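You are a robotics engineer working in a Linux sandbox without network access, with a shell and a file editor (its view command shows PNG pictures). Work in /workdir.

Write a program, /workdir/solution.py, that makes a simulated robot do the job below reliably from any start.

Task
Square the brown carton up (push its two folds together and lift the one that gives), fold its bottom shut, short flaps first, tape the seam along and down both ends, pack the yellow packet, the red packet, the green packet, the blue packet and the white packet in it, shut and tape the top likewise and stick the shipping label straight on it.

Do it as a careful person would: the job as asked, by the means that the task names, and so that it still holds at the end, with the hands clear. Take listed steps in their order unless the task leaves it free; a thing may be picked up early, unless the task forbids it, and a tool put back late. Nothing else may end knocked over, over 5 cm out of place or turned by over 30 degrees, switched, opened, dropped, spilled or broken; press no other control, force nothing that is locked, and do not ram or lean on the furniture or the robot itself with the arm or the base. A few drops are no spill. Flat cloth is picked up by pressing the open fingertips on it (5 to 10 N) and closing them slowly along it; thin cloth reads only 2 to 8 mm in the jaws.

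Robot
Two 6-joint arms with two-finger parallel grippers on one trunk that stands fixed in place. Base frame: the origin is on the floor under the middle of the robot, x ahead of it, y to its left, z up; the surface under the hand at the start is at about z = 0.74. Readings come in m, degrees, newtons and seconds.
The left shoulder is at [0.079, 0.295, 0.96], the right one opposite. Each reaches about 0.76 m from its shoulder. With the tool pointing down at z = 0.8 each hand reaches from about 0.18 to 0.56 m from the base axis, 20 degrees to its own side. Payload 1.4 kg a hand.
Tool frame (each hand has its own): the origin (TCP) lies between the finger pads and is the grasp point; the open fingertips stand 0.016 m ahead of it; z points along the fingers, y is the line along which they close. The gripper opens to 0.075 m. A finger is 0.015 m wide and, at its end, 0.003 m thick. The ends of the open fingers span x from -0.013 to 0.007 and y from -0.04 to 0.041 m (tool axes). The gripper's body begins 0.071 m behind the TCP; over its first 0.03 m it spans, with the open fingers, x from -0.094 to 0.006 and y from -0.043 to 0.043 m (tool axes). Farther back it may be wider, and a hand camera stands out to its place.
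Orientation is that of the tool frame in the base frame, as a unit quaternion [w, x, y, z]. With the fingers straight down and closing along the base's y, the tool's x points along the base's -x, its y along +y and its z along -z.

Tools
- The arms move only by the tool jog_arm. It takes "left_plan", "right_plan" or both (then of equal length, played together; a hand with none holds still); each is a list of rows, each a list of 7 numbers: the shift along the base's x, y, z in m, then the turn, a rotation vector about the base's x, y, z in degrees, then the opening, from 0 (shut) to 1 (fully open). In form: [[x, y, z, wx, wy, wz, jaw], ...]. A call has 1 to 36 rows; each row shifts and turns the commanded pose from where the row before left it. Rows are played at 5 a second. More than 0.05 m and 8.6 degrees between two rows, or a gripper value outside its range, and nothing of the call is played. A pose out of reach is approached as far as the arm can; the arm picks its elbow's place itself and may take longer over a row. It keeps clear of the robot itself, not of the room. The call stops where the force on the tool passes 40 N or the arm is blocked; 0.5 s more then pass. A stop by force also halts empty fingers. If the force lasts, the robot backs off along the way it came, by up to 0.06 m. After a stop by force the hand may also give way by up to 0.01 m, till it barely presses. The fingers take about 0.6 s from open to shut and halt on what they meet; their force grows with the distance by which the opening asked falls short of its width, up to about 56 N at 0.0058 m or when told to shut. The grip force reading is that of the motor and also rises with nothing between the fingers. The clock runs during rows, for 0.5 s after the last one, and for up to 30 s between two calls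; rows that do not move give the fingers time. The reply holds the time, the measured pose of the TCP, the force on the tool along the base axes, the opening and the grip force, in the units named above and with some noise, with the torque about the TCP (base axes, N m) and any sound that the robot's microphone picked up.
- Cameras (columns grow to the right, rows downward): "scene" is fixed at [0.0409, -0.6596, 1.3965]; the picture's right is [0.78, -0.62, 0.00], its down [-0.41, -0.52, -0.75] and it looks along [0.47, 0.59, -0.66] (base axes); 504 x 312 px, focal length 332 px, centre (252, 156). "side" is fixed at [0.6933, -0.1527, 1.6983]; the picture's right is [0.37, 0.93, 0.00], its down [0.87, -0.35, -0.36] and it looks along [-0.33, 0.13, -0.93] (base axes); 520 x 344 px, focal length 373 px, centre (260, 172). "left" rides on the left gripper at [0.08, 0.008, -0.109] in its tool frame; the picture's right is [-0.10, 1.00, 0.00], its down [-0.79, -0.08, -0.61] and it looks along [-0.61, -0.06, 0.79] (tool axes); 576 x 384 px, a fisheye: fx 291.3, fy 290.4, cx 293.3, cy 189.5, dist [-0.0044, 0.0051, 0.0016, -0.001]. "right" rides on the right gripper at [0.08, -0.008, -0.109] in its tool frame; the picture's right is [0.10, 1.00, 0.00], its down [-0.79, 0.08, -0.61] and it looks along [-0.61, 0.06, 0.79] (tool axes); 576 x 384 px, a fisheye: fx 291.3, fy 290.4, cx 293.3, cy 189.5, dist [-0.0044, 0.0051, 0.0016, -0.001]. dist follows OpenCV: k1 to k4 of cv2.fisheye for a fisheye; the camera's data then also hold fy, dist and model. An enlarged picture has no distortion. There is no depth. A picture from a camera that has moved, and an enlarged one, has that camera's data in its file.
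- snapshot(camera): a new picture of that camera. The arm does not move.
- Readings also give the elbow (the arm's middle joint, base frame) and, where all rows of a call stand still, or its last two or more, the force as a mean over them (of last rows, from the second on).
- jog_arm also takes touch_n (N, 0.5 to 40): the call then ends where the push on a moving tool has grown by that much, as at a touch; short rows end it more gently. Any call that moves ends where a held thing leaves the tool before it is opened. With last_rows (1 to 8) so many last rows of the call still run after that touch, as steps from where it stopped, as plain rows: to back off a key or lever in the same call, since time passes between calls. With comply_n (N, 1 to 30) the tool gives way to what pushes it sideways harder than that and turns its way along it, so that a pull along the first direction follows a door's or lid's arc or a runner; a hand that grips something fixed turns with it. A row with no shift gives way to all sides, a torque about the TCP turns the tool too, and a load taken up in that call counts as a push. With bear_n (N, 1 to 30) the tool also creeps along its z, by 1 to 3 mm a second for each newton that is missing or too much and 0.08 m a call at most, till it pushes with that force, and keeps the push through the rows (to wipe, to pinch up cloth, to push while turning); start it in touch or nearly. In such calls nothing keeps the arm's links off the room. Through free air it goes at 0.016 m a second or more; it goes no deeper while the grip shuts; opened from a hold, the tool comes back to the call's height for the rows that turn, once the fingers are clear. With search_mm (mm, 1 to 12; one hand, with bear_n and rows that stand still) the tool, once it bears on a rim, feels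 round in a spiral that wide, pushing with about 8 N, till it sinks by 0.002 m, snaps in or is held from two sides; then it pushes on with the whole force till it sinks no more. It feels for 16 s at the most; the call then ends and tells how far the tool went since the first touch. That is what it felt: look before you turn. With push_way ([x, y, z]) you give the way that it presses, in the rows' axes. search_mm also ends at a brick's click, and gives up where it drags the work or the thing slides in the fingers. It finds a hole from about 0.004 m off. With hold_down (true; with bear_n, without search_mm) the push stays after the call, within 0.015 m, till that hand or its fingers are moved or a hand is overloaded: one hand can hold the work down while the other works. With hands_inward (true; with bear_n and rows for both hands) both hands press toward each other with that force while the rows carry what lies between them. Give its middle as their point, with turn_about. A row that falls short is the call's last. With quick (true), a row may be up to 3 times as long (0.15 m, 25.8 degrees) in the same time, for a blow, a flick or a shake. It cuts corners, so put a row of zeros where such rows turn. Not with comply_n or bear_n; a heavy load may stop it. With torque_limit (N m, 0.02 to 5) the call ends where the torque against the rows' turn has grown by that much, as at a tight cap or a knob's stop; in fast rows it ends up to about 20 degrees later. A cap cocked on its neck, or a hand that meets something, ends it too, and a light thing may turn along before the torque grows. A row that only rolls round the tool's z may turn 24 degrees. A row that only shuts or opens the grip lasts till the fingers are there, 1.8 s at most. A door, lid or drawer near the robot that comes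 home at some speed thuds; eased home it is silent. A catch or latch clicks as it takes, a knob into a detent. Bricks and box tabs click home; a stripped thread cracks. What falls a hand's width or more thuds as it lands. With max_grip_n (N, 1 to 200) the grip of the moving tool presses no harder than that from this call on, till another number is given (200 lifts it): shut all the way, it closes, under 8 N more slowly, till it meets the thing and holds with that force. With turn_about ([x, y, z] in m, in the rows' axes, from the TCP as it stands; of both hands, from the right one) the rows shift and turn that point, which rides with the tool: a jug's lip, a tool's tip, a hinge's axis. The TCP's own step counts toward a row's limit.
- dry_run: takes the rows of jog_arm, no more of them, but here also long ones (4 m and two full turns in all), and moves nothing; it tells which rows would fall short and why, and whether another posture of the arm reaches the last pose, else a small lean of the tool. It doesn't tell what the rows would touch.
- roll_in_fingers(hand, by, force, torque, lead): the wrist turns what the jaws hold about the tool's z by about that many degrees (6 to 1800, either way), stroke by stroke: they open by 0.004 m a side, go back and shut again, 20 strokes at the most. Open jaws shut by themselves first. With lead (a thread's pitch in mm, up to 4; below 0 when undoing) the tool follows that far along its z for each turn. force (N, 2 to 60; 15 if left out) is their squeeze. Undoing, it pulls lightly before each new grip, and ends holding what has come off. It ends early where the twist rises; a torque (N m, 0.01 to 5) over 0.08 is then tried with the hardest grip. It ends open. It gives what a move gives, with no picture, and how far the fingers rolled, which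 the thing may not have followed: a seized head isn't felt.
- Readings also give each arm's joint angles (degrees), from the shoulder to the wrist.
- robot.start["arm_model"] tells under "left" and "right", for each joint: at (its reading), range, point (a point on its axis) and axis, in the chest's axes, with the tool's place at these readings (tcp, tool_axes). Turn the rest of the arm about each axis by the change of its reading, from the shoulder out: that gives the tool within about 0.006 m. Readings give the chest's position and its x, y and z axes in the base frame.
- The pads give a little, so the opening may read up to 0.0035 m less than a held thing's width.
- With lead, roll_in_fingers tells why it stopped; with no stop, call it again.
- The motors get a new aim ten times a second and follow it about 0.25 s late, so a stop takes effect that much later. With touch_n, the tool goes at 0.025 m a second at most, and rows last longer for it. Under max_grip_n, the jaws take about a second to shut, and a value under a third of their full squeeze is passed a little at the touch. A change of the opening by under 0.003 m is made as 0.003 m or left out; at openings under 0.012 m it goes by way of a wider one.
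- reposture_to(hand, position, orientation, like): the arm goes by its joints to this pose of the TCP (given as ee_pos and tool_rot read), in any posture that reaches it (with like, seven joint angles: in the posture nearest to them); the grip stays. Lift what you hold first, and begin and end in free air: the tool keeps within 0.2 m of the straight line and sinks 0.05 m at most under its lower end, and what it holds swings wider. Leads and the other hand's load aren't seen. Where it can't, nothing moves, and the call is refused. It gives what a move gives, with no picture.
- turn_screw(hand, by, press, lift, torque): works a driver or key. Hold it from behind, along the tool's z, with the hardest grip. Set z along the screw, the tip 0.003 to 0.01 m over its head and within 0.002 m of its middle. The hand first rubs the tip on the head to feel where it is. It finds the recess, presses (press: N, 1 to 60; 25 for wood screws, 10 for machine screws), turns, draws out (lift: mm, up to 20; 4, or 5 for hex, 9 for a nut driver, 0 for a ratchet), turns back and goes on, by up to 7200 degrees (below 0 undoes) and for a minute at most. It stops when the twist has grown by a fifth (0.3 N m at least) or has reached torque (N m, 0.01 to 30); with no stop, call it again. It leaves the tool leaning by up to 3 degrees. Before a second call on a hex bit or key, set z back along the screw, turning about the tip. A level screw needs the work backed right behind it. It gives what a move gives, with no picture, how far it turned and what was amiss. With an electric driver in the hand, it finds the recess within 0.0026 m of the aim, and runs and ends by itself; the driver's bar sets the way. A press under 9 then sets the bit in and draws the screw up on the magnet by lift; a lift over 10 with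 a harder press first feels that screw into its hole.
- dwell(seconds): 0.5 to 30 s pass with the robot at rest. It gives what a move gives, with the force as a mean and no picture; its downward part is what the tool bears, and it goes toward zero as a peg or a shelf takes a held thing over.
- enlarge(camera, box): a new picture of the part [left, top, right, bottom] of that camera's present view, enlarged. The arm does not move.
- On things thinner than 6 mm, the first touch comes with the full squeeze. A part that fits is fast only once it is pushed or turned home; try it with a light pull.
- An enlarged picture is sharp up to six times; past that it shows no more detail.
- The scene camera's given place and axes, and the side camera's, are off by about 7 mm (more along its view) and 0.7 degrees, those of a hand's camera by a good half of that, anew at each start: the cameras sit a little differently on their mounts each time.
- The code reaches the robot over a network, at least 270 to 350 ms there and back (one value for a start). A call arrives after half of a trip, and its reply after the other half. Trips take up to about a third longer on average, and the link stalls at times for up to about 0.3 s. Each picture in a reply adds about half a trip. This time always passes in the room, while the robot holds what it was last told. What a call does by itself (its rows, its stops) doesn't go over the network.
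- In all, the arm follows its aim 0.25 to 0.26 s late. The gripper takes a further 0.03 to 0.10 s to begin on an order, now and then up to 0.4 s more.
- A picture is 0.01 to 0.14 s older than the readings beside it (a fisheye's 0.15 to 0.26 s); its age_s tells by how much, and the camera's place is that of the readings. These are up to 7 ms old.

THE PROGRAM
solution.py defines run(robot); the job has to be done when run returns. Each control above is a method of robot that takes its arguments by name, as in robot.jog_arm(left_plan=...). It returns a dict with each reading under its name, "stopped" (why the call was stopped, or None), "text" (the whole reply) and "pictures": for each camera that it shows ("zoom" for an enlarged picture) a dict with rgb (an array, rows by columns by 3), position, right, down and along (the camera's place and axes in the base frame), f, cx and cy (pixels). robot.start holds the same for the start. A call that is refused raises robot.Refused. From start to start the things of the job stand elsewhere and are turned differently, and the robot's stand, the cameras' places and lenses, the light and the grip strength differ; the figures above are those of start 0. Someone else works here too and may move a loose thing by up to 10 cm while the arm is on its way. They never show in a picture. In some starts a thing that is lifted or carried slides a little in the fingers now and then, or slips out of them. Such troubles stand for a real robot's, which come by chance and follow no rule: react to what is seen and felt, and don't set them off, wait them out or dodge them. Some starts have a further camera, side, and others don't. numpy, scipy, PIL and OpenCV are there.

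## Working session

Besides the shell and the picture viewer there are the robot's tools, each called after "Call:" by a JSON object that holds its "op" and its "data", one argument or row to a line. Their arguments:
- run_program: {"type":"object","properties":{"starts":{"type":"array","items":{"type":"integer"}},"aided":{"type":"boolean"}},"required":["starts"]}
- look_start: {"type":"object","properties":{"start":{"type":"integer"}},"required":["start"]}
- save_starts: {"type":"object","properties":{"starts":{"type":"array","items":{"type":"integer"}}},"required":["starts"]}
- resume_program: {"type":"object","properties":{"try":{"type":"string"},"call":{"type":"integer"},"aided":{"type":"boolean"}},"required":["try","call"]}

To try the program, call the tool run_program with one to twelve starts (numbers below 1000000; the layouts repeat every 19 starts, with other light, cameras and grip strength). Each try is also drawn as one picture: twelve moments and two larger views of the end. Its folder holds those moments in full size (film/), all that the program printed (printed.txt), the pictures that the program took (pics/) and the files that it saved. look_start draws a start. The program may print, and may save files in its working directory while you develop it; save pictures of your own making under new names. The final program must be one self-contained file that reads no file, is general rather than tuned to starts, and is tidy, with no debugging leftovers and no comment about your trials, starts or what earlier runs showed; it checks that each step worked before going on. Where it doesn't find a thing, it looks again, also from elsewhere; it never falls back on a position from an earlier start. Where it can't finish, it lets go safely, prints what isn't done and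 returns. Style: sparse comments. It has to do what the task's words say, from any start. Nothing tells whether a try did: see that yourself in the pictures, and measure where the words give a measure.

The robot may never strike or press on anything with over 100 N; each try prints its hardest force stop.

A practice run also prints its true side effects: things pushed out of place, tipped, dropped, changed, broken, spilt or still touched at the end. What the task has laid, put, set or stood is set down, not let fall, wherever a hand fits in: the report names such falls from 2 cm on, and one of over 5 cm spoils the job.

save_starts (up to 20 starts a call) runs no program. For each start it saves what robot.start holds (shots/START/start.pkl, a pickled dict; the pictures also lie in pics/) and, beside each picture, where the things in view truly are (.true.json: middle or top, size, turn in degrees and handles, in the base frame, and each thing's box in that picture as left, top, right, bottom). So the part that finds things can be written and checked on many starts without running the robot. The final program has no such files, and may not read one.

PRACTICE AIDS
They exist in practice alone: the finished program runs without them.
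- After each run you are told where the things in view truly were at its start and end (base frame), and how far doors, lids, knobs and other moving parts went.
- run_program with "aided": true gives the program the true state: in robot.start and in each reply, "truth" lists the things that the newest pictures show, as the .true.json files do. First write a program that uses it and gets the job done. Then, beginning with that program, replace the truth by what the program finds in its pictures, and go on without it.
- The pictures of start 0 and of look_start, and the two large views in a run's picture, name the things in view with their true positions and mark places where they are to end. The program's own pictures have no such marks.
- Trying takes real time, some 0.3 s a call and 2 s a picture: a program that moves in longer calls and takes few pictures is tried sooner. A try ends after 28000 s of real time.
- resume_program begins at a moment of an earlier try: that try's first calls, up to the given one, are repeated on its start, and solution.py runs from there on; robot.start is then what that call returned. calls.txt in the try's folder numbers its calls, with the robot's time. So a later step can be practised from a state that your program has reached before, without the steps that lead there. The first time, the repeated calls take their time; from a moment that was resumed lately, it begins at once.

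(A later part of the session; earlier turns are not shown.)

```bash
cd /workdir; cat src/room.py
```

```text
from sight import *

# ---------------------------------------------------------------- the room

UNEXPLORED = [Box(pose((0.65, 0, TABLE)), (1, 2, 0.2)), Box(pose((0.8, 0, 0.9)), (0.44, 2, 0.6))]
RESTING = (PACKET, PACKET[[0, 2, 1]], PACKET[[1, 2, 0]])
FEEDER_IN_LABEL = pose((0, 0.026, -0.0375))
GOOD = 0.5


def step_in(profile, first, last):
    """The index from first to last at which a profile rises most."""
    return max(range(max(first, 3), min(last, len(profile) - 3)), key=lambda k: sum(profile[k:k + 3]) - sum(profile[k - 3:k]))


def shift_between(A, B):
    return norm((A - B)[:3, 3]) + 0.001 * abs(wrap(heading(A[:, 0]) - heading(B[:, 0]), 180))


def outline(box):
    return [apply(box.T, p) for p in block(2 * box.half + 0.01)]


class Room:
    """What stands where, as far as it has been seen."""

    def __init__(self, rig):
        self.rig, self.eyes = rig, Eyes(rig)
        self.rng = np.random.default_rng(1)
        self.where, self.size, self.carton = {}, {colour: PACKET for colour in COLOURS}, None
        self.guesses, self.views, self.missing = [], [], set()
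        self.edge = self.right_edge = self.wood = None
        rig.things['unexplored'] = UNEXPLORED

    def parts(self, name, T):
        if name == 'gun':
            return [Box(T @ pose(middle), size) for middle, size in GUN_BOXES]
        if name == 'label':
            return [Box(T @ FEEDER_IN_LABEL, FEEDER), Box(T, (*LABEL, 0.002))]
        return [Box(T, self.size[name])]

    def put(self, name, T):
        self.where[name], self.rig.things[name] = T, self.parts(name, T)

    def put_carton(self, carton):
        self.carton, self.rig.things['carton'] = carton, carton.boxes()

    def tour(self, spread=0):
        """Pictures of the whole table by both hands."""
        pictures = []
        for h in HANDS:
            self.rig.park(OTHER[h])
            for q in LOOKING_POSTURES + self.rng.uniform(-spread, spread, LOOKING_POSTURES.shape):
                self.rig.travel(h, q, STROKE, hold=2)
                pictures.append(self.eyes.take(h))
        return pictures

    def viewpoint(self, h, points, earlier=(), ignore=(), rise=(40, 88)):
        """A posture from which the camera has a free view of the points, unlike the earlier ones."""
        rig, arm, n, between = self.rig, self.rig.arm[h], 3000, self.rng.uniform
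        middle = points.mean(0)
        radius = norm(points - middle).max()
        turn, up, tilt, roll = np.radians([between(0, 360, n), between(*rise, n), between(10, 26, n), between(0, 360, n)])
        way = np.stack([np.cos(turn) * np.cos(up), np.sin(turn) * np.cos(up), np.sin(up)], -1)
        sight = np.stack([-np.sin(tilt), between(-0.25, 0.25, n), np.cos(tilt)], -1)
        R = tool(-way, np.stack([np.cos(roll), np.sin(roll), 0 * roll], -1)) @ np.swapaxes(tool(sight, X), 1, 2)
        eye = middle + way * (between(0.2, 0.33, (n, 1)) + 0.7 * radius)
        q, margin = arm.ik(pose(eye - R @ self.eyes.mount[h][:3, 3], R))
        keep = (margin > 6) & (np.abs(q[:, 4] - 90) < 65)
        q, eye, way, R = q[keep], eye[keep], way[keep], R[keep] @ self.eyes.mount[h][:3, :3]
        seen = self.eyes.bare[h].shows((points - eye[:, None]) @ R)
        cost = norm((q - rig.joints(h)) * (1.5, 1.5, 1, 0.7, 0.7, 0.5)) / 500 + 0.5 * norm(eye - middle)
        for picture in earlier:
            cost += 2 * np.maximum(way @ unit(picture.T[:3, 3] - middle) - 0.7, 0)
        best = np.argsort(cost - seen.mean(1))[:150]
        best = best[rig.clearance(h, q[best], jaw=STROKE) > 0.025][:40]
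        require(len(best), f'the {h} hand finds no place to look from')
        rays = points[:, None] + (eye[best, None, None] - points[:, None]) * np.linspace(0.05, 0.95, 16)[:, None]
        rays = np.pad(rays, ((0, 0),) * 3 + ((0, 1),), constant_values=0.008)
        other = rig.arm[OTHER[h]].balls(rig.joints(OTHER[h]))
        clear = (gap(rays, other) > 0) & (box_gap(rays, rig.boxes(('unexplored', *ignore))) > 0)
        return q[best[np.argmin(cost[best] - (seen[best] & clear).mean(1))]]

    def look(self, hands, points, **how):
        pictures = []
        for h in hands:
            self.rig.travel(h, self.viewpoint(h, points, pictures, **how), STROKE, hold=1)
            pictures.append(self.eyes.take(h))
            self.rig.idle.add(h)
        return pictures

    def clutter(self, but=()):
        """Polygons that may look like card."""
        boxes = [box for name, boxes in self.rig.things.items() if name not in ('carton', 'unexplored', *but) for box in boxes]
        return [traced(rectangle(0.1, 1.2, self.wood - 0.005, 1, TABLE), 10)] + [p for box in boxes for p in outline(box)]

    def survey(self, pictures):
        table, card = (fused(pictures, kind, TABLE) for kind in ('table', 'card'))
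        row, column = (lambda x: round((x - SEARCH_CORNER[0]) / SEARCH_RES)), (lambda y: round((y - SEARCH_CORNER[1]) / SEARCH_RES))
        top = np.maximum(table, card)
        near = step_in(top[:, column(-0.5):column(0.3)].mean(1), row(0.1), row(0.36))
        right = step_in(top[near + 3:near + 70].mean(0), 0, column(-0.45))
        wood = step_in((card - table)[near + 3:near + 110].mean(0), column(0.1), column(0.5))
        self.edge = SEARCH_CORNER[0] + near * SEARCH_RES
        self.right_edge, self.wood = SEARCH_CORNER[1] + vec(right, wood) * SEARCH_RES
        x, y, yaw = search(pictures, LEAFLET_SHAPE, TABLE, range(-15, 16, 3), 1,
                           lambda x, y: (abs(x - self.edge - 0.45) < 0.12) & (y < self.wood - 0.2) & (y > self.right_edge + 0.1))[0]
        self.rig.things['leaflet'] = [Box(placed(x, y, TABLE, yaw) @ pose((0.1, 0, 0.15), rot(Y, 12)), (0.12, 0.44, 0.33))]
        for name in ('gun', 'label', 'green', 'blue', 'red', 'yellow', 'white'):
            if not self.pick_out(name, pictures):
                self.hunt(name)
        x, y, yaw = search(pictures, FLAT_SHAPE, TABLE, range(-175, 0, 5), 1, lambda x, y: y < self.wood - 0.15)[0]
        self.put_carton(Carton(x, y, yaw, shear=FLAT_SHEAR))
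        self.fit_carton(best_views(pictures, self.carton.shape(), 5), [self.carton])
        del self.rig.things['unexplored']

    def forms(self, name, tumbled):
        """(shape, height of its origin, size) for the ways in which a thing may lie."""
        if name in COLOURS:
            return ([(packet_shape(name, size), TABLE + size[2] / 2, size) for size in RESTING] if tumbled
                    else [(packet_shape(name), TABLE + PACKET[2] / 2, PACKET)])
        return [(GUN_SHAPE, TABLE + 0.029, None) if name == 'gun' else (LABEL_SHAPE, TABLE + FEEDER[2], None)]

    def pick_out(self, name, pictures, near=None, tumbled=False):
        """Finds a thing in pictures, anywhere or where it was; True if it is there."""
        others = [T[:2, 3] for other, T in self.where.items() if other != name and other in self.rig.things]
        yaws = range(-140, -39, 10) if name == 'label' else range(0, 360, 10)

        def vacant(x, y):
            return np.all([x > self.edge] + [np.hypot(x - a, y - b) > 0.045 for a, b in others], 0)

        results = []
        for shape, z, size in self.forms(name, tumbled):
            z = z if tumbled or near is None else max(z, near[2, 3])

            def shape_at(v):
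                return moved(shape, placed(v[0], v[1], z, v[2]))

            starts = (search(pictures, shape, z, yaws, 3, vacant) if near is None
                      else [vec(*near[:2, 3], heading(near[:, 0]))])
            for start in starts:
                views = best_views(pictures, shape_at(start), 4)
                if views:
                    v, quality = fit(views, shape_at, start, (0.006, 0.006, 4))
                    results.append((quality, placed(v[0], v[1], z, v[2]), size))
                    if quality > 0.7:
                        break
        quality, T, size = max(results, key=lambda r: r[0], default=(0, None, None))
        if quality < GOOD:
            return False
        self.size[name] = size
        self.put(name, T)
        self.missing.discard(name)
        return True

    def again(self, name, pictures):
        """Finds a thing that has been seen before."""
        return any(self.pick_out(name, pictures, near, tumbled) for tumbled in (False, True)[:1 + (name in COLOURS)]
                   for near in (self.where[name], None))

    def check(self, h, name):
        """Makes sure of a thing's place with this hand's camera, from where it is or else from better places."""
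        picture, before = self.eyes.take(h), self.where[name]
        if self.pick_out(name, [picture], before) and shift_between(before, self.where[name]) < 0.02:
            return True
        self.put(name, before)
        if not self.again(name, [picture] + self.look([h, h], circle(before[:3, 3], 0.12, 8), ignore=[name])):
            self.lose(name, before[:3, 3])
            raise Trouble(f'the {name} is not where it was')
        return False

    def lose(self, name, near):
        self.where[name] = placed(*near[:2], TABLE, 0)
        self.rig.things[name] = [Box(self.where[name], (0.2, 0.2, 0.12))]
        self.missing.add(name)

    def hunt(self, name):
        """Looks for a thing round its last place and then all over the table."""
        places = [vec(self.edge + x, y, TABLE) for y in (0.2, -0.05, -0.4) for x in (0.1, 0.32)]
        if name in self.where:
            places = [self.where[name][:3, 3]] + sorted(places, key=lambda p: norm(p - self.where[name][:3, 3]))
        for place in places:
            h = 'left' if place[1] > -0.1 else 'right'
            self.rig.park(OTHER[h])
            pictures = self.look([h, h], circle(place, 0.12, 8), ignore=[name])
            if any(self.pick_out(name, pictures, None, tumbled) for tumbled in (False, True)[:1 + (name in COLOURS)]):
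                return
        raise Trouble(f'the {name} is nowhere to be seen')

    def fit_carton(self, pictures, guesses, free=(), reach=0.0):
        """Fits the best of the guesses, tried within reach of where they stand; True if that matches."""
        names, clutter = ('x', 'y', 'yaw', *free), self.clutter()
        windows = [Window(p, guesses[0].shape(), reach + 0.1, clutter) for p in pictures]
        span = np.arange(-reach, reach + 0.001, 0.03)
        guesses = [replace(c, x=c.x + dx, y=c.y + dy) for c in guesses for dx, dy in grid(span, span)]
        guess = max(guesses, key=lambda c: sum(w.score(shape) for shape in [c.shape()] for w in windows))

        def carton_at(v):
            carton = replace(guess, **dict(zip(names, map(float, v))))
            return replace(carton, shear=FLAT_SHEAR if carton.shear > 80 else max(carton.shear, -45))

        v, self.quality = fit(pictures, lambda v: carton_at(v).shape(), [getattr(guess, name) for name in names],
                              (0.012, 0.012, 4) + (8,) * len(free), clutter)
        if self.quality > GOOD:
            self.put_carton(carton_at(v))
        return self.quality > GOOD

    def see_carton(self, hands=HANDS, free=(), pictures=()):
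        guesses, self.views, reach = self.guesses or [self.carton], list(pictures), 0
        for _ in range(3):
            self.views += self.look(hands, guesses[0].plates()[[0, 1, 3, 4, 6, 7, 9, 10], 2:].reshape(-1, 3), ignore=['carton'])
            if not self.fit_carton(self.views, guesses, free, reach):
                reach += 0.12
            elif min(math.hypot(c.x - self.carton.x, c.y - self.carton.y) for c in guesses) > 0.05:
                guesses, reach = [self.carton] + guesses, 0
            else:
                if any(c.floored and not c.standing for c in guesses):
                    self.tell_way_up()
                self.guesses = []
                return self.carton
        raise Trouble('the carton is not as expected')

    def on_top(self, kind, z, across):
        """How much of a band along the carton's top shows this kind of surface in the last views."""
        points = apply(self.carton.at(z), grid(np.linspace(-0.11, 0.11, 23), np.linspace(-across, across, 5), [0]))
        votes = np.array([p.shows(points) * p.sample(evidence(p, kind), p.project(points)) for p in self.views]).sum(0)
        return (votes > 0).sum() / max((votes != 0).sum(), 1)

    def tell_way_up(self):
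        """With one end shut the outline is much the same every way up, but the top is taped, plain or open."""
        seen = self.carton
        if self.on_top('tape', TABLE + 0.189, 0.01) > 0.4:
            carton = Carton(seen.x, seen.y, seen.yaw, standing=True, near=90, far=90, ends=90)
        else:
            carton = Carton(seen.x, seen.y, seen.yaw, standing=self.on_top('lit', TABLE + 0.18, 0.05) < 0.55, floored=True)
        if carton != seen and not self.fit_carton(self.views, [carton]):
            self.put_carton(carton)
```

```bash
cd /workdir; cat src/things.py | head -250
```

```text
from carton import *

# ---------------------------------------------------------------- packets

SLOTS = {  # along and across the carton, roll; the pitch of the tool and where it holds the packet
    'yellow': (0.06, 0.031, 12, 20, 0.024), 'red': (0.06, -0.031, -7, 20, 0.024),
    'green': (-0.042, 0.031, 12, -3, -0.024), 'blue': (-0.042, -0.031, -5, -3, -0.024), 'white': (0.005, 0, 0, 2, 0)}
FLOOR = TABLE + 0.007


def hover(T, d=0.08):
    return shifted(T, d * unit(Z - T[..., :3, 2]))


def approach(T):
    return np.stack([T, hover(T, 0.03)], -3)


def packet_grasp(size, flip=0, pitch=0, along=0.0, deep=0.009, side=0, twist=0):
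    return placed(0, 0, 0, flip + twist) @ pose((along, 0, size[2] / 2 - deep), tool(-Z - X * tan(pitch) - Y * tan(side), X))


def packet_load(size, grasp):
    radius = size.min() / 2
    middles = grid(*[np.linspace(radius - s / 2, s / 2 - radius, math.ceil(s / radius) - 1) for s in size])
    return Load(np.pad(apply(inv(grasp), middles), ((0, 0), (0, 1)), constant_values=radius), 0.8, inv(grasp)[:3, 3])


class PacketWork:
    def __init__(self, rig, room):
        self.rig, self.room = rig, room
        self.held = None

    def grasps(self, h, colour):
        """Ways in which this hand can take the packet, the best first: (as it is approached, as it is then held)."""
        size = self.room.size[colour]
        ways = grid((0, 180), (0, 15, -15, 30, -30, 42, 54), (0,), (0.009, 0.002), (0, 12, -12), (0, 12, -12))
        G = np.array([packet_grasp(size, *way) for way in ways])
        ease = self.rig.ease(h, approach(self.room.where[colour] @ G), 0.07, [colour], floor=TABLE)
        cost = np.abs(ways) @ (0, 0.08, 0, -700, 0.4, 0.4) - np.minimum(ease, 10)
        return [(G[k], packet_grasp(size, *ways[k, :4])) for k in np.argsort(cost) if ease[k] > 1.5]

    def free_places(self, colour, region, z=TABLE):
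        """Poses on the table at which the packet keeps clear of everything."""
        room, size = self.room, self.room.size[colour]
        x, y, yaw = grid(np.arange(room.edge + 0.04, 0.62, 0.025), np.arange(-0.3, room.wood + 0.06, 0.025), range(0, 360, 20)).T
        places = placed(x, y, z + size[2] / 2, yaw)[region(x, y)]
        rim = apply(places, traced(rectangle(-0.5, 0.5, -0.5, 0.5, 0), 3) * size)
        boxes = self.rig.boxes([colour] + ['carton'] * (z > TABLE))
        clear = np.min([box.distance(rim).min(-1) for box in boxes], 0)
        return places[(clear > 0.022) & (rim[..., 0].min(-1) > room.edge + 0.005)]

    def pick(self, h, colour, grasp, held):
        rig, room = self.rig, self.room
        before = room.where[colour]
        rig.park(OTHER[h])
        rig.travel(h, hover(before @ grasp), STROKE, hold=1)
        if not room.check(h, colour):
            require(shift_between(before, room.where[colour]) < 0.02, f'the {colour} packet has moved')
            rig.travel(h, hover(before @ grasp))
        now = room.where[colour]
        G = now @ placed(0, 0, 0, 180 * (now[:3, 0] @ before[:3, 0] < 0)) @ grasp
        rig.move(h, [hover(G, 0.035), G], step=0.015, hold=1)
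        width = rig.grip(h, 0, 13, hold=6)
        if abs(width - room.size[colour][1]) > 0.006:
            room.missing.add(colour)
            raise Trouble(f'the {colour} packet is not in the fingers')
        self.held, rig.load[h] = (h, colour, held), packet_load(room.size[colour], held)
        del rig.things[colour]
        rig.move(h, rig.arm[h].nearest(hover(G, 0.05), keep=2), step=0.02)

    def set_down(self, place):
        rig, (h, colour, held) = self.rig, self.held
        D = shifted(place @ held, Z * 0.001)
        rig.travel(h, hover(D, 0.05))
        rig.move(h, [hover(D, 0.025), D], step=0.012, hold=1)
        rig.grip(h, 0.072)
        self.held, rig.load[h] = None, Load()
        self.room.put(colour, place)
        rig.move(h, rig.arm[h].nearest(hover(D, 0.06), keep=2))

    def free_hand(self):
        """Sets down the packet that is held, or notes that it has been lost."""
        rig, (h, colour, held) = self.rig, self.held
        place = rig.tool(h) @ inv(held)
        if abs(rig.opening(h) - self.room.size[colour][1]) < 0.008:
            places = self.free_places(colour, lambda x, y: y > -0.1)
            free = self.best_place(h, colour, held, places, norm(places[:, :2, 3] - place[:2, 3]))
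            if free is not None:
                self.set_down(free)
        else:
            self.held, rig.load[h] = None, Load()
            self.room.lose(colour, place[:3, 3])

    def best_place(self, h, colour, held, places, cost):
        ease = self.rig.ease(h, approach(places @ held), 0.072, [colour], floor=TABLE) if len(places) else np.zeros(0)
        return places[np.argmin(np.where(ease > 5, cost - 0.003 * np.minimum(ease, 15), 9))] if (ease > 5).any() else None

    def move(self, h, colour, places, cost):
        """Takes the packet to the cheapest of these places; False if this hand can't."""
        for grasp, held in self.grasps(h, colour)[:12]:
            place = self.best_place(h, colour, held, places, cost)
            if place is not None:
                self.pick(h, colour, grasp, held)
                self.set_down(place)
                return True
        return False

    def clear_away(self, in_the_way):
        """Moves packets to the left, out of the way and into the left hand's reach."""
        room = self.room
        for _ in range(12):
            stray = [c for c in COLOURS if in_the_way(room.where[c], room.size[c]) or not self.grasps('left', c)]
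            if not stray:
                return
            for colour in stray:
                places = self.free_places(colour, lambda x, y: y > -0.05)
                places = places[~in_the_way(places, room.size[colour] + 0.02)]
                if self.move('left', colour, places, norm(places[:, :2, 3] - room.where[colour][:2, 3]) - 0.5 * places[:, 1, 3]):
                    break
                if room.where[colour][0, 3] > room.carton.x + 0.1:
                    flat = room.carton.at(TABLE)
                    places = self.free_places(colour, lambda x, y: (np.abs(apply(inv(flat), np.c_[x, y, 0 * x])[:, :2])
                                                                    < (0.15, 0.08)).all(1), TABLE + 0.012)
                    if self.move('right', colour, places, norm(places[:, :2, 3] - (0.3, 0.1))):
                        break
            else:
                raise Trouble(f'the {stray[0]} packet cannot be moved')

    def slot(self, colour):
        """Where the packet goes in the carton, and how the right hand has to hold it for that."""
        (a, w, roll, pitch, along), size = SLOTS[colour], self.room.size[colour]
        below = max(self.room.size[c][2] for c in COLOURS[:4]) if colour == 'white' else 0
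        z = FLOOR + below + (size[2] + size[1] * abs(sin(roll))) / 2
        return self.room.carton.at(z) @ pose((a, w, 0), rot(X, roll) @ rot(Z, 180)), (pitch, along * size[0] / PACKET[0], 0.008)

    def pack(self, colour):
        rig, room = self.rig, self.room
        style = self.slot(colour)[1]
        if room.carton.covers(room.where[colour][:3, 3]):
            del rig.things[colour]
            return

        def handy(places):
            G = np.array([packet_grasp(room.size[colour], flip, *style) for flip in (0, 180)])
            return G, rig.ease('right', approach(places[..., None, :, :] @ G), 0.07, [colour], floor=TABLE)

        if handy(room.where[colour])[1].max() < 2.5:
            places = self.free_places(colour, lambda x, y: y < 0.2)
            ease = handy(places)[1].max(-1)
            places, ease = places[ease > 7], ease[ease > 7]
            if not self.move('left', colour, places, 0.3 * norm(places[:, :2, 3] - room.where[colour][:2, 3]) - 0.005 * np.minimum(ease, 20)):
                self.make_room(colour)
        G, ease = handy(room.where[colour])
        self.pick('right', colour, G[ease.argmax()], G[ease.argmax()])
        place = self.slot(colour)[0]
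        D = place @ packet_grasp(room.size[colour], 0, *style)
        entry = shifted(D, -room.carton.at(0)[:3, 1] * SLOTS[colour][1] / 2)
        way = [rig.arm['right'].nearest(shifted(entry, Z * (z - entry[2, 3])), 0 * Z, 6) for z in (0.975, 0.91, max(0.85, D[2, 3] + 0.05))]
        way += [shifted(D, Z * 0.035)]
        rig.travel('right', way[0])
        rig.move('right', way[1:], step=0.02)
        rig.move('right', shifted(D, Z * 0.002), step=0.01, hold=1)
        require(abs(rig.opening('right') - room.size[colour][1]) < 0.008, f'the {colour} packet has slipped')
        rig.grip('right', room.size[colour][1] + 0.008)
        self.held, rig.load['right'] = None, Load()
        room.lose(colour, place[:3, 3])
        rig.move('right', way[::-1], step=0.025, hold=1)
        shape = packet_shape(colour, room.size[colour])[:1]
        quality = fit([room.eyes.take('right')], lambda v: moved(shape, place @ placed(v[0], v[1], 0, v[2])), (0, 0, 0), (0.008, 0.008, 4))[1]
        print('inside',colour,quality)
        require(quality > 0.3, f'the {colour} packet is not seen in the carton')
        room.missing.discard(colour)
        del rig.things[colour]

    def make_room(self, colour):
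        """Moves the packet that lies nearest to where the hands meet to the far left."""
        room = self.room
        others = sorted((c for c in COLOURS if c != colour and c in self.rig.things), key=lambda c: norm(room.where[c][:2, 3] - (0.33, 0.03)))
        for other in others:
            places = self.free_places(other, lambda x, y: (y > 0.18) | (x > 0.5))
            if self.move('left', other, places, norm(places[:, :2, 3] - room.where[other][:2, 3])):
                break
        raise Trouble(f'there was no place to hand the {colour} packet over')


# ---------------------------------------------------------------- tape

def gun_grasp(tilt, along, height, camera):
    return pose((along, -0.017, height), tool(vec(sin(tilt), 0, -cos(tilt)), camera))


TURNING, TAPING = gun_grasp(30, -0.052, -0.004, -X), gun_grasp(10, -0.042, -0.007, X)
GUN_GRASPS = (TURNING, TAPING, gun_grasp(45, -0.052, -0.004, -X), gun_grasp(30, -0.045, -0.005, X))
STROKES = {  # the roller along the seam and above the rim, the gun's lean, the forces on the end wall and on the top
    'ready': [(0.18, 0.03, -3)],
    'right end': [(0.165, -0.052, -3), (0.14, -0.052, -3), *[(0.136, z, -3, 6.5) for z in (-0.052, -0.052, -0.01, -0.01)],
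                  (0.137, -0.01, -3), (0.139, 0.016, -3)],
    'right half': [(0.118, 0.018, -2), (0.116, 0.013, 0, 0, 7), (0.116, 0.013, 0, 0, 7), (-0.01, 0.013, 0, 1, 7)],
    'left half': [*[(-0.01 - 0.1 * s, 0.013, 48 * s, 1, 7) for s in np.linspace(0, 1, 13)], (-0.125, 0.012, 48, 1, 3), (-0.142, 0.008, 48)],
    'left end': [(-0.146, -0.008, 48), (-0.146, -0.008, 48), *[(-0.136, z, 48, -5.5) for z in (-0.01, -0.01, -0.052, -0.052)]],
    'cut': [(-0.136, -0.052, lean, -5) for lean in (42, 36, 30, 24, 24)] + [(-0.15, -0.05, 30), (-0.17, -0.04, 30)],
    'away': [(-0.17, 0.04, 30), (-0.05, 0.06, 15), (0.1, 0.06, 0)]}
GUN_BALLS = np.array([(*p, 0.03) for p in [*circle(ROLL, 0.028, 6), (0.115, -0.03, 0), (0.128, -0.04, 0), (-0.085, -0.017, 0), (-0.13, -0.017, 0)]])


def gun_load(grasp):
    return Load(carried(inv(grasp), GUN_BALLS), 4.7, apply(inv(grasp), 0.02 * X))


class TapeWork:
    def __init__(self, rig, room):
        self.rig, self.room = rig, room
        self.home = self.rest = self.grasp = None

    def take(self, grasp):
        rig, room = self.rig, self.room
        before = room.where['gun']
        rig.travel('right', shifted(before @ grasp, Z * 0.1), 0.055, hold=1)
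        if not room.check('right', 'gun'):
            require(self.reach(room.where['gun'], grasp) > 1, 'the tape gun has moved')
            rig.travel('right', shifted(room.where['gun'] @ grasp, Z * 0.08), 0.055)
        G = room.where['gun'] @ grasp
        rig.move('right', shifted(G, Z * 0.045), 0.055)
        rig.move('right', G, step=0.01, hold=1)
        width = rig.grip('right', 0, 200, hold=4)
        require(0.015 < width < 0.03, 'the tape gun is not in the fingers')
        self.home = room.where['gun'] if self.home is None else self.home
        self.grasp, rig.load['right'] = grasp, gun_load(grasp)
        del rig.things['gun']
        rig.move('right', shifted(G, Z * 0.025), step=0.01)

    def put(self, T):
        rig, G = self.rig, T @ self.grasp
        if norm((G - rig.tool('right'))[:3, 3]) > 0.13:
            rig.travel('right', shifted(G, Z * 0.06))
        rig.move('right', shifted(G, Z * 0.025), step=0.015, turn=5)
        rig.move('right', G, step=0.008, hold=1)
        self.grasp, rig.load['right'] = None, Load()
        rig.move('right', G, hold=1)
        rig.grip('right', 0.055)
        self.room.put('gun', T)
        rig.move('right', rig.arm['right'].nearest(shifted(G, Z * 0.09), keep=2))

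    def free_hand(self):
        """Lays the gun down, or notes that it has been lost."""
        rig = self.rig
        if 0.015 < rig.opening('right') < 0.03:
            self.put(self.rest)
        else:
```

```bash
cd /workdir; cat src/things.py | sed -n 250,430p
```

```text
        else:
            self.room.lose('gun', (rig.tool('right') @ inv(self.grasp))[:3, 3])
            self.grasp, rig.load['right'] = None, Load()

    def reach(self, T, grasp):
        return self.rig.ease('right', [shifted(T @ grasp, Z * up) for up in (0, 0.06)], 0.055, ['gun'])

    def bring(self, target):
        """Lays the gun at the target, in several goes if the wrist can't turn so far in one."""
        for _ in range(4):
            gun = self.room.where['gun']
            if norm((gun - target)[:2, 3]) < 0.012 and angle(gun, target) < 6:
                return
            ways = [(grasp, blend(gun, target, s)) for s in (1, 0.7, 0.4) for grasp in GUN_GRASPS]
            grasp, T = first_that_fits(ways, lambda way: min(self.reach(gun, way[0]), self.reach(way[1], way[0])), 4, 'move the tape gun')
            self.take(grasp)
            self.put(T)
        raise Trouble('the tape gun cannot be brought to its place')

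    def turn_ready(self, keep_off):
        """Turns the gun on the table so that it can be taken for taping, and clear of these spheres."""
        rig, room, gun = self.rig, self.room, self.room.where['gun']
        steps = grid((0, 0.03, -0.03, 0.06, -0.06, 0.1, -0.1), (0, -0.015, -0.03, -0.045, 0.03, 0.06, -0.09), range(-20, 90, 5))
        steps = steps[np.argsort(np.abs(steps) @ (600, 1000, 1))]
        places = [shifted(about(apply(gun, ROLL), Z, turn) @ gun, (dx, dy, 0)) for dx, dy, turn in steps]

        def ease(T):
            roll = apply(T, ROLL)
            if roll[1] < room.right_edge + 0.04 or roll[0] < room.edge + 0.08 or self.reach(T, TAPING) < 1:
                return -1
            return min(self.reach(T, TURNING), self.reach(T, TAPING), 1000 * box_gap(keep_off, room.parts('gun', T)) + 2,
                       1000 * box_gap(carried(T, GUN_BALLS), rig.boxes(['gun'])) + 10)

        self.rest = first_that_fits(places, ease, 9, 'lay the tape gun ready')
        self.bring(self.rest)

    def turn_back(self):
        self.bring(self.home)

    def sight(self):
        """Allows for how the gun has slid in the fingers."""
        gun, pivot = self.rig.tool('right') @ inv(self.grasp), self.grasp[:3, 3]

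        def slid(v):
            return about(pivot, Y, v[0]) @ pose(X * v[1])

        v, quality = fit([self.room.eyes.take('right', False)], lambda v: moved(HUB_SHAPE, gun @ slid(v)), (0, 0), (3, 0.006))
        require(quality > GOOD, 'the tape gun is not in the fingers as it should be')
        self.grasp = inv(slid(v)) @ self.grasp
        require(angle(self.grasp, TAPING) < 12, 'the tape gun has slid in the fingers')

    def roller(self, carton, a, z, lean, push=0, press=0, aside=0):
        """The gun with its roller's middle at a, z; push is toward the carton's left end."""
        R, rim = rot(-Y, lean) @ np.column_stack([-Z, X, -Y]), carton.rim()
        G = rim @ pose(vec(a, aside - 0.001 * push, z) - R @ ROLLER, R)
        return Press(G @ (TAPING if self.grasp is None else self.grasp), rim[:3, :3] @ vec(-push, 0, -press), apply(G, ROLLER))

    def steady(self, carton, z=0.0, force=0):
        T = carton.rim() @ tip(vec(-0.036, 0.065, z), tool(-Z + level(-70) * tan(27), level(-70)))
        return Press(T, -Z * force)

    def ease(self, carton):
        path = [self.roller(carton, *row) for row in sum(STROKES.values(), [])[::2]]
        return min(self.rig.ease('right', path, 0.022, ['carton', 'gun', *COLOURS], gun_load(TAPING).balls),
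                   self.rig.ease('left', [self.steady(carton)], 0, ['carton']))

    def stroke(self, name, aside=0, step=0.008):
        """Plays a stroke and gives what was heard."""
        self.rig.heard.clear()
        self.rig.move('right', [self.roller(self.room.carton, *row, aside=aside) for row in STROKES[name]], step=step, turn=4)
        return ' '.join(self.rig.heard)

    def tape(self):
        """Up the right end, along the seam and down the left end. The tape is heard to rip off the roll as it is laid."""
        rig, room, carton = self.rig, self.room, self.room.carton
        self.take(TAPING)
        rig.travel('right', self.roller(carton, *STROKES['ready'][0]).T, hold=1)
        for aside in (0, -0.009, 0.009):
            self.sight()
            if self.stroke('right end', aside).count('rip') > 1:
                break
            self.stroke('ready')
        else:
            raise Trouble('the tape does not take on the right end')
        require('rip' in self.stroke('right half', aside), 'the tape does not take on the seam')
        rig.move('left', backed(rig.tool('left'), 0.04))
        rig.travel('left', self.steady(carton, 0.035).T, 0)
        rig.move('left', [self.steady(carton), self.steady(carton, 0, 10)], step=0.012, turn=3)
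        self.sight()
        self.stroke('left half', aside)
        tail, cut = self.stroke('left end', aside), self.stroke('cut', aside)
        self.stroke('away', step=0.02)
        rig.move('left', [self.steady(carton), backed(self.steady(carton).T, 0.05)], step=0.02)
        self.put(self.rest)
        require('rip' in tail and 'snap' in cut, 'the tape does not take on the left end')
        room.see_carton()
        require(room.on_top('tape', carton.rim()[2, 3], 0.004) > 0.9, 'the tape does not cover the seam')


# ---------------------------------------------------------------- label

def label_grasp(y, z, pitch, twist, side):
    return pose((0, y, z), rot(X, -pitch) @ rot(Z, twist) @ tool(Y, side * X))


class LabelWork:
    def __init__(self, rig, room):
        self.rig, self.room = rig, room
        self.across = None

    def laid(self, across):
        return self.room.carton.rim() @ placed(0, across, 0, -90)

    def laying(self, across, twist, side):
        return [self.laid(across) @ label_grasp(y, z, 25, twist, side) for y, z in
                ((-0.041, 0.09), (-0.044, 0.045), (-0.048, 0.02), (-0.083, 0.024), (-0.13, 0.07))]

    def peeling(self, pitch, twist, side):
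        return [self.room.where['label'] @ label_grasp(y, z, pitch, twist, side) for y, z in
                ((-0.11, 0.01), (-0.082, 0), (-0.052, 0), (-0.056, 0.015), (-0.06, 0.04), (-0.06, 0.09))]

    def dab(self, place, points):
        rig = self.rig
        for x, y in points:
            T = rig.arm['right'].nearest(tip(apply(place, (x, y, 0)), self.room.carton.rim()[:3, :3] @ leaning(-15)), keep=8)
            if norm((rig.tool('right') - T)[:3, 3]) > 0.1:
                rig.travel('right', shifted(T, Z * 0.04), 0)
            rig.move('right', [shifted(rig.tool('right'), Z * 0.015), shifted(T, Z * 0.015)], 0, step=0.02)
            rig.move('right', [T, Press(T, -Z * 7)], step=0.008, hold=1)

    def lay(self):
        """The left hand peels the label off and holds it over the carton while the right tacks it down."""
        rig, room = self.rig, self.room
        rig.park('right')
        if not room.again('label', room.look(['left'] * 2, room.parts('label', room.where['label'])[1].corners(), ignore=['label'])):
            room.hunt('label')

        def ease(way):
            pitch, twist, side, across = way
            return min(rig.ease('left', self.peeling(pitch, twist, side), 0.024, ['label'], floor=TABLE),
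                       rig.ease('left', self.laying(across, twist, side), 0.014, ['carton']))

        ways = [(pitch, twist, side, across) for twist in (0, 15, -15, 30, -30) for pitch in (14, 20, 26)
                for side in (-1, 1) for across in (-0.044, 0.044)]
        pitch, twist, side, self.across = first_that_fits(ways, ease, 8, 'take the label')
        peeling, laying = self.peeling(pitch, twist, side), self.laying(self.across, twist, side)
        rig.travel('left', peeling[0], 0.026)
        rig.move('left', peeling[1:3], step=0.008, hold=1)
        rig.grip('left', 0, 20, hold=6)
        rig.move('left', peeling[3:], step=0.008)
        rig.load['left'] = Load(carried(inv(label_grasp(-0.052, 0, 0, twist, side)),
                                        np.array([(x, y, z, 0.02) for x in (-0.02, 0.02) for y, z in ((0, -0.008), (0.035, -0.022))])))
        rig.travel('left', laying[0])
        rig.load['left'] = Load()
        rig.move('left', laying[1:3], step=0.008, hold=1)
        self.dab(self.laid(self.across), [(0, 0.04), (0, 0)])
        rig.grip('left', 0.014, hold=4)
        rig.move('left', laying[3], step=0.005, hold=1)
        rig.move('left', laying[4], step=0.02)
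        rig.move('right', shifted(rig.tool('right'), Z * 0.04))

    def on_carton(self):
        """Where the label lies on the carton, or None."""
        self.room.see_carton()
        place = self.laid(self.across)
        v, quality = fit(self.room.views, lambda v: moved(LABEL_SHAPE[:1], place @ placed(v[0], v[1], 0, v[2])), (0, 0, 0), (0.01, 0.01, 5))
        print('label',v,quality)
        return place @ placed(v[0], v[1], 0, v[2]) if quality > GOOD else None

    def stick(self):
        place = None if self.across is None else self.on_carton()
        if place is None:
            self.lay()
            place = self.on_carton()
        require(place is not None, 'the label is not on the carton')
        self.rig.park('left')
        self.dab(place, [(0, -0.04), (0.026, -0.044), (0.026, 0), (0.026, 0.044), (-0.026, 0.044), (-0.026, 0), (-0.026, -0.044)])
        self.rig.move('right', shifted(self.rig.tool('right'), Z * 0.04))
        if angle(place, self.laid(0)) > 8:
            print(f'The label lies {angle(place, self.laid(0)):.0f} degrees askew.')
```

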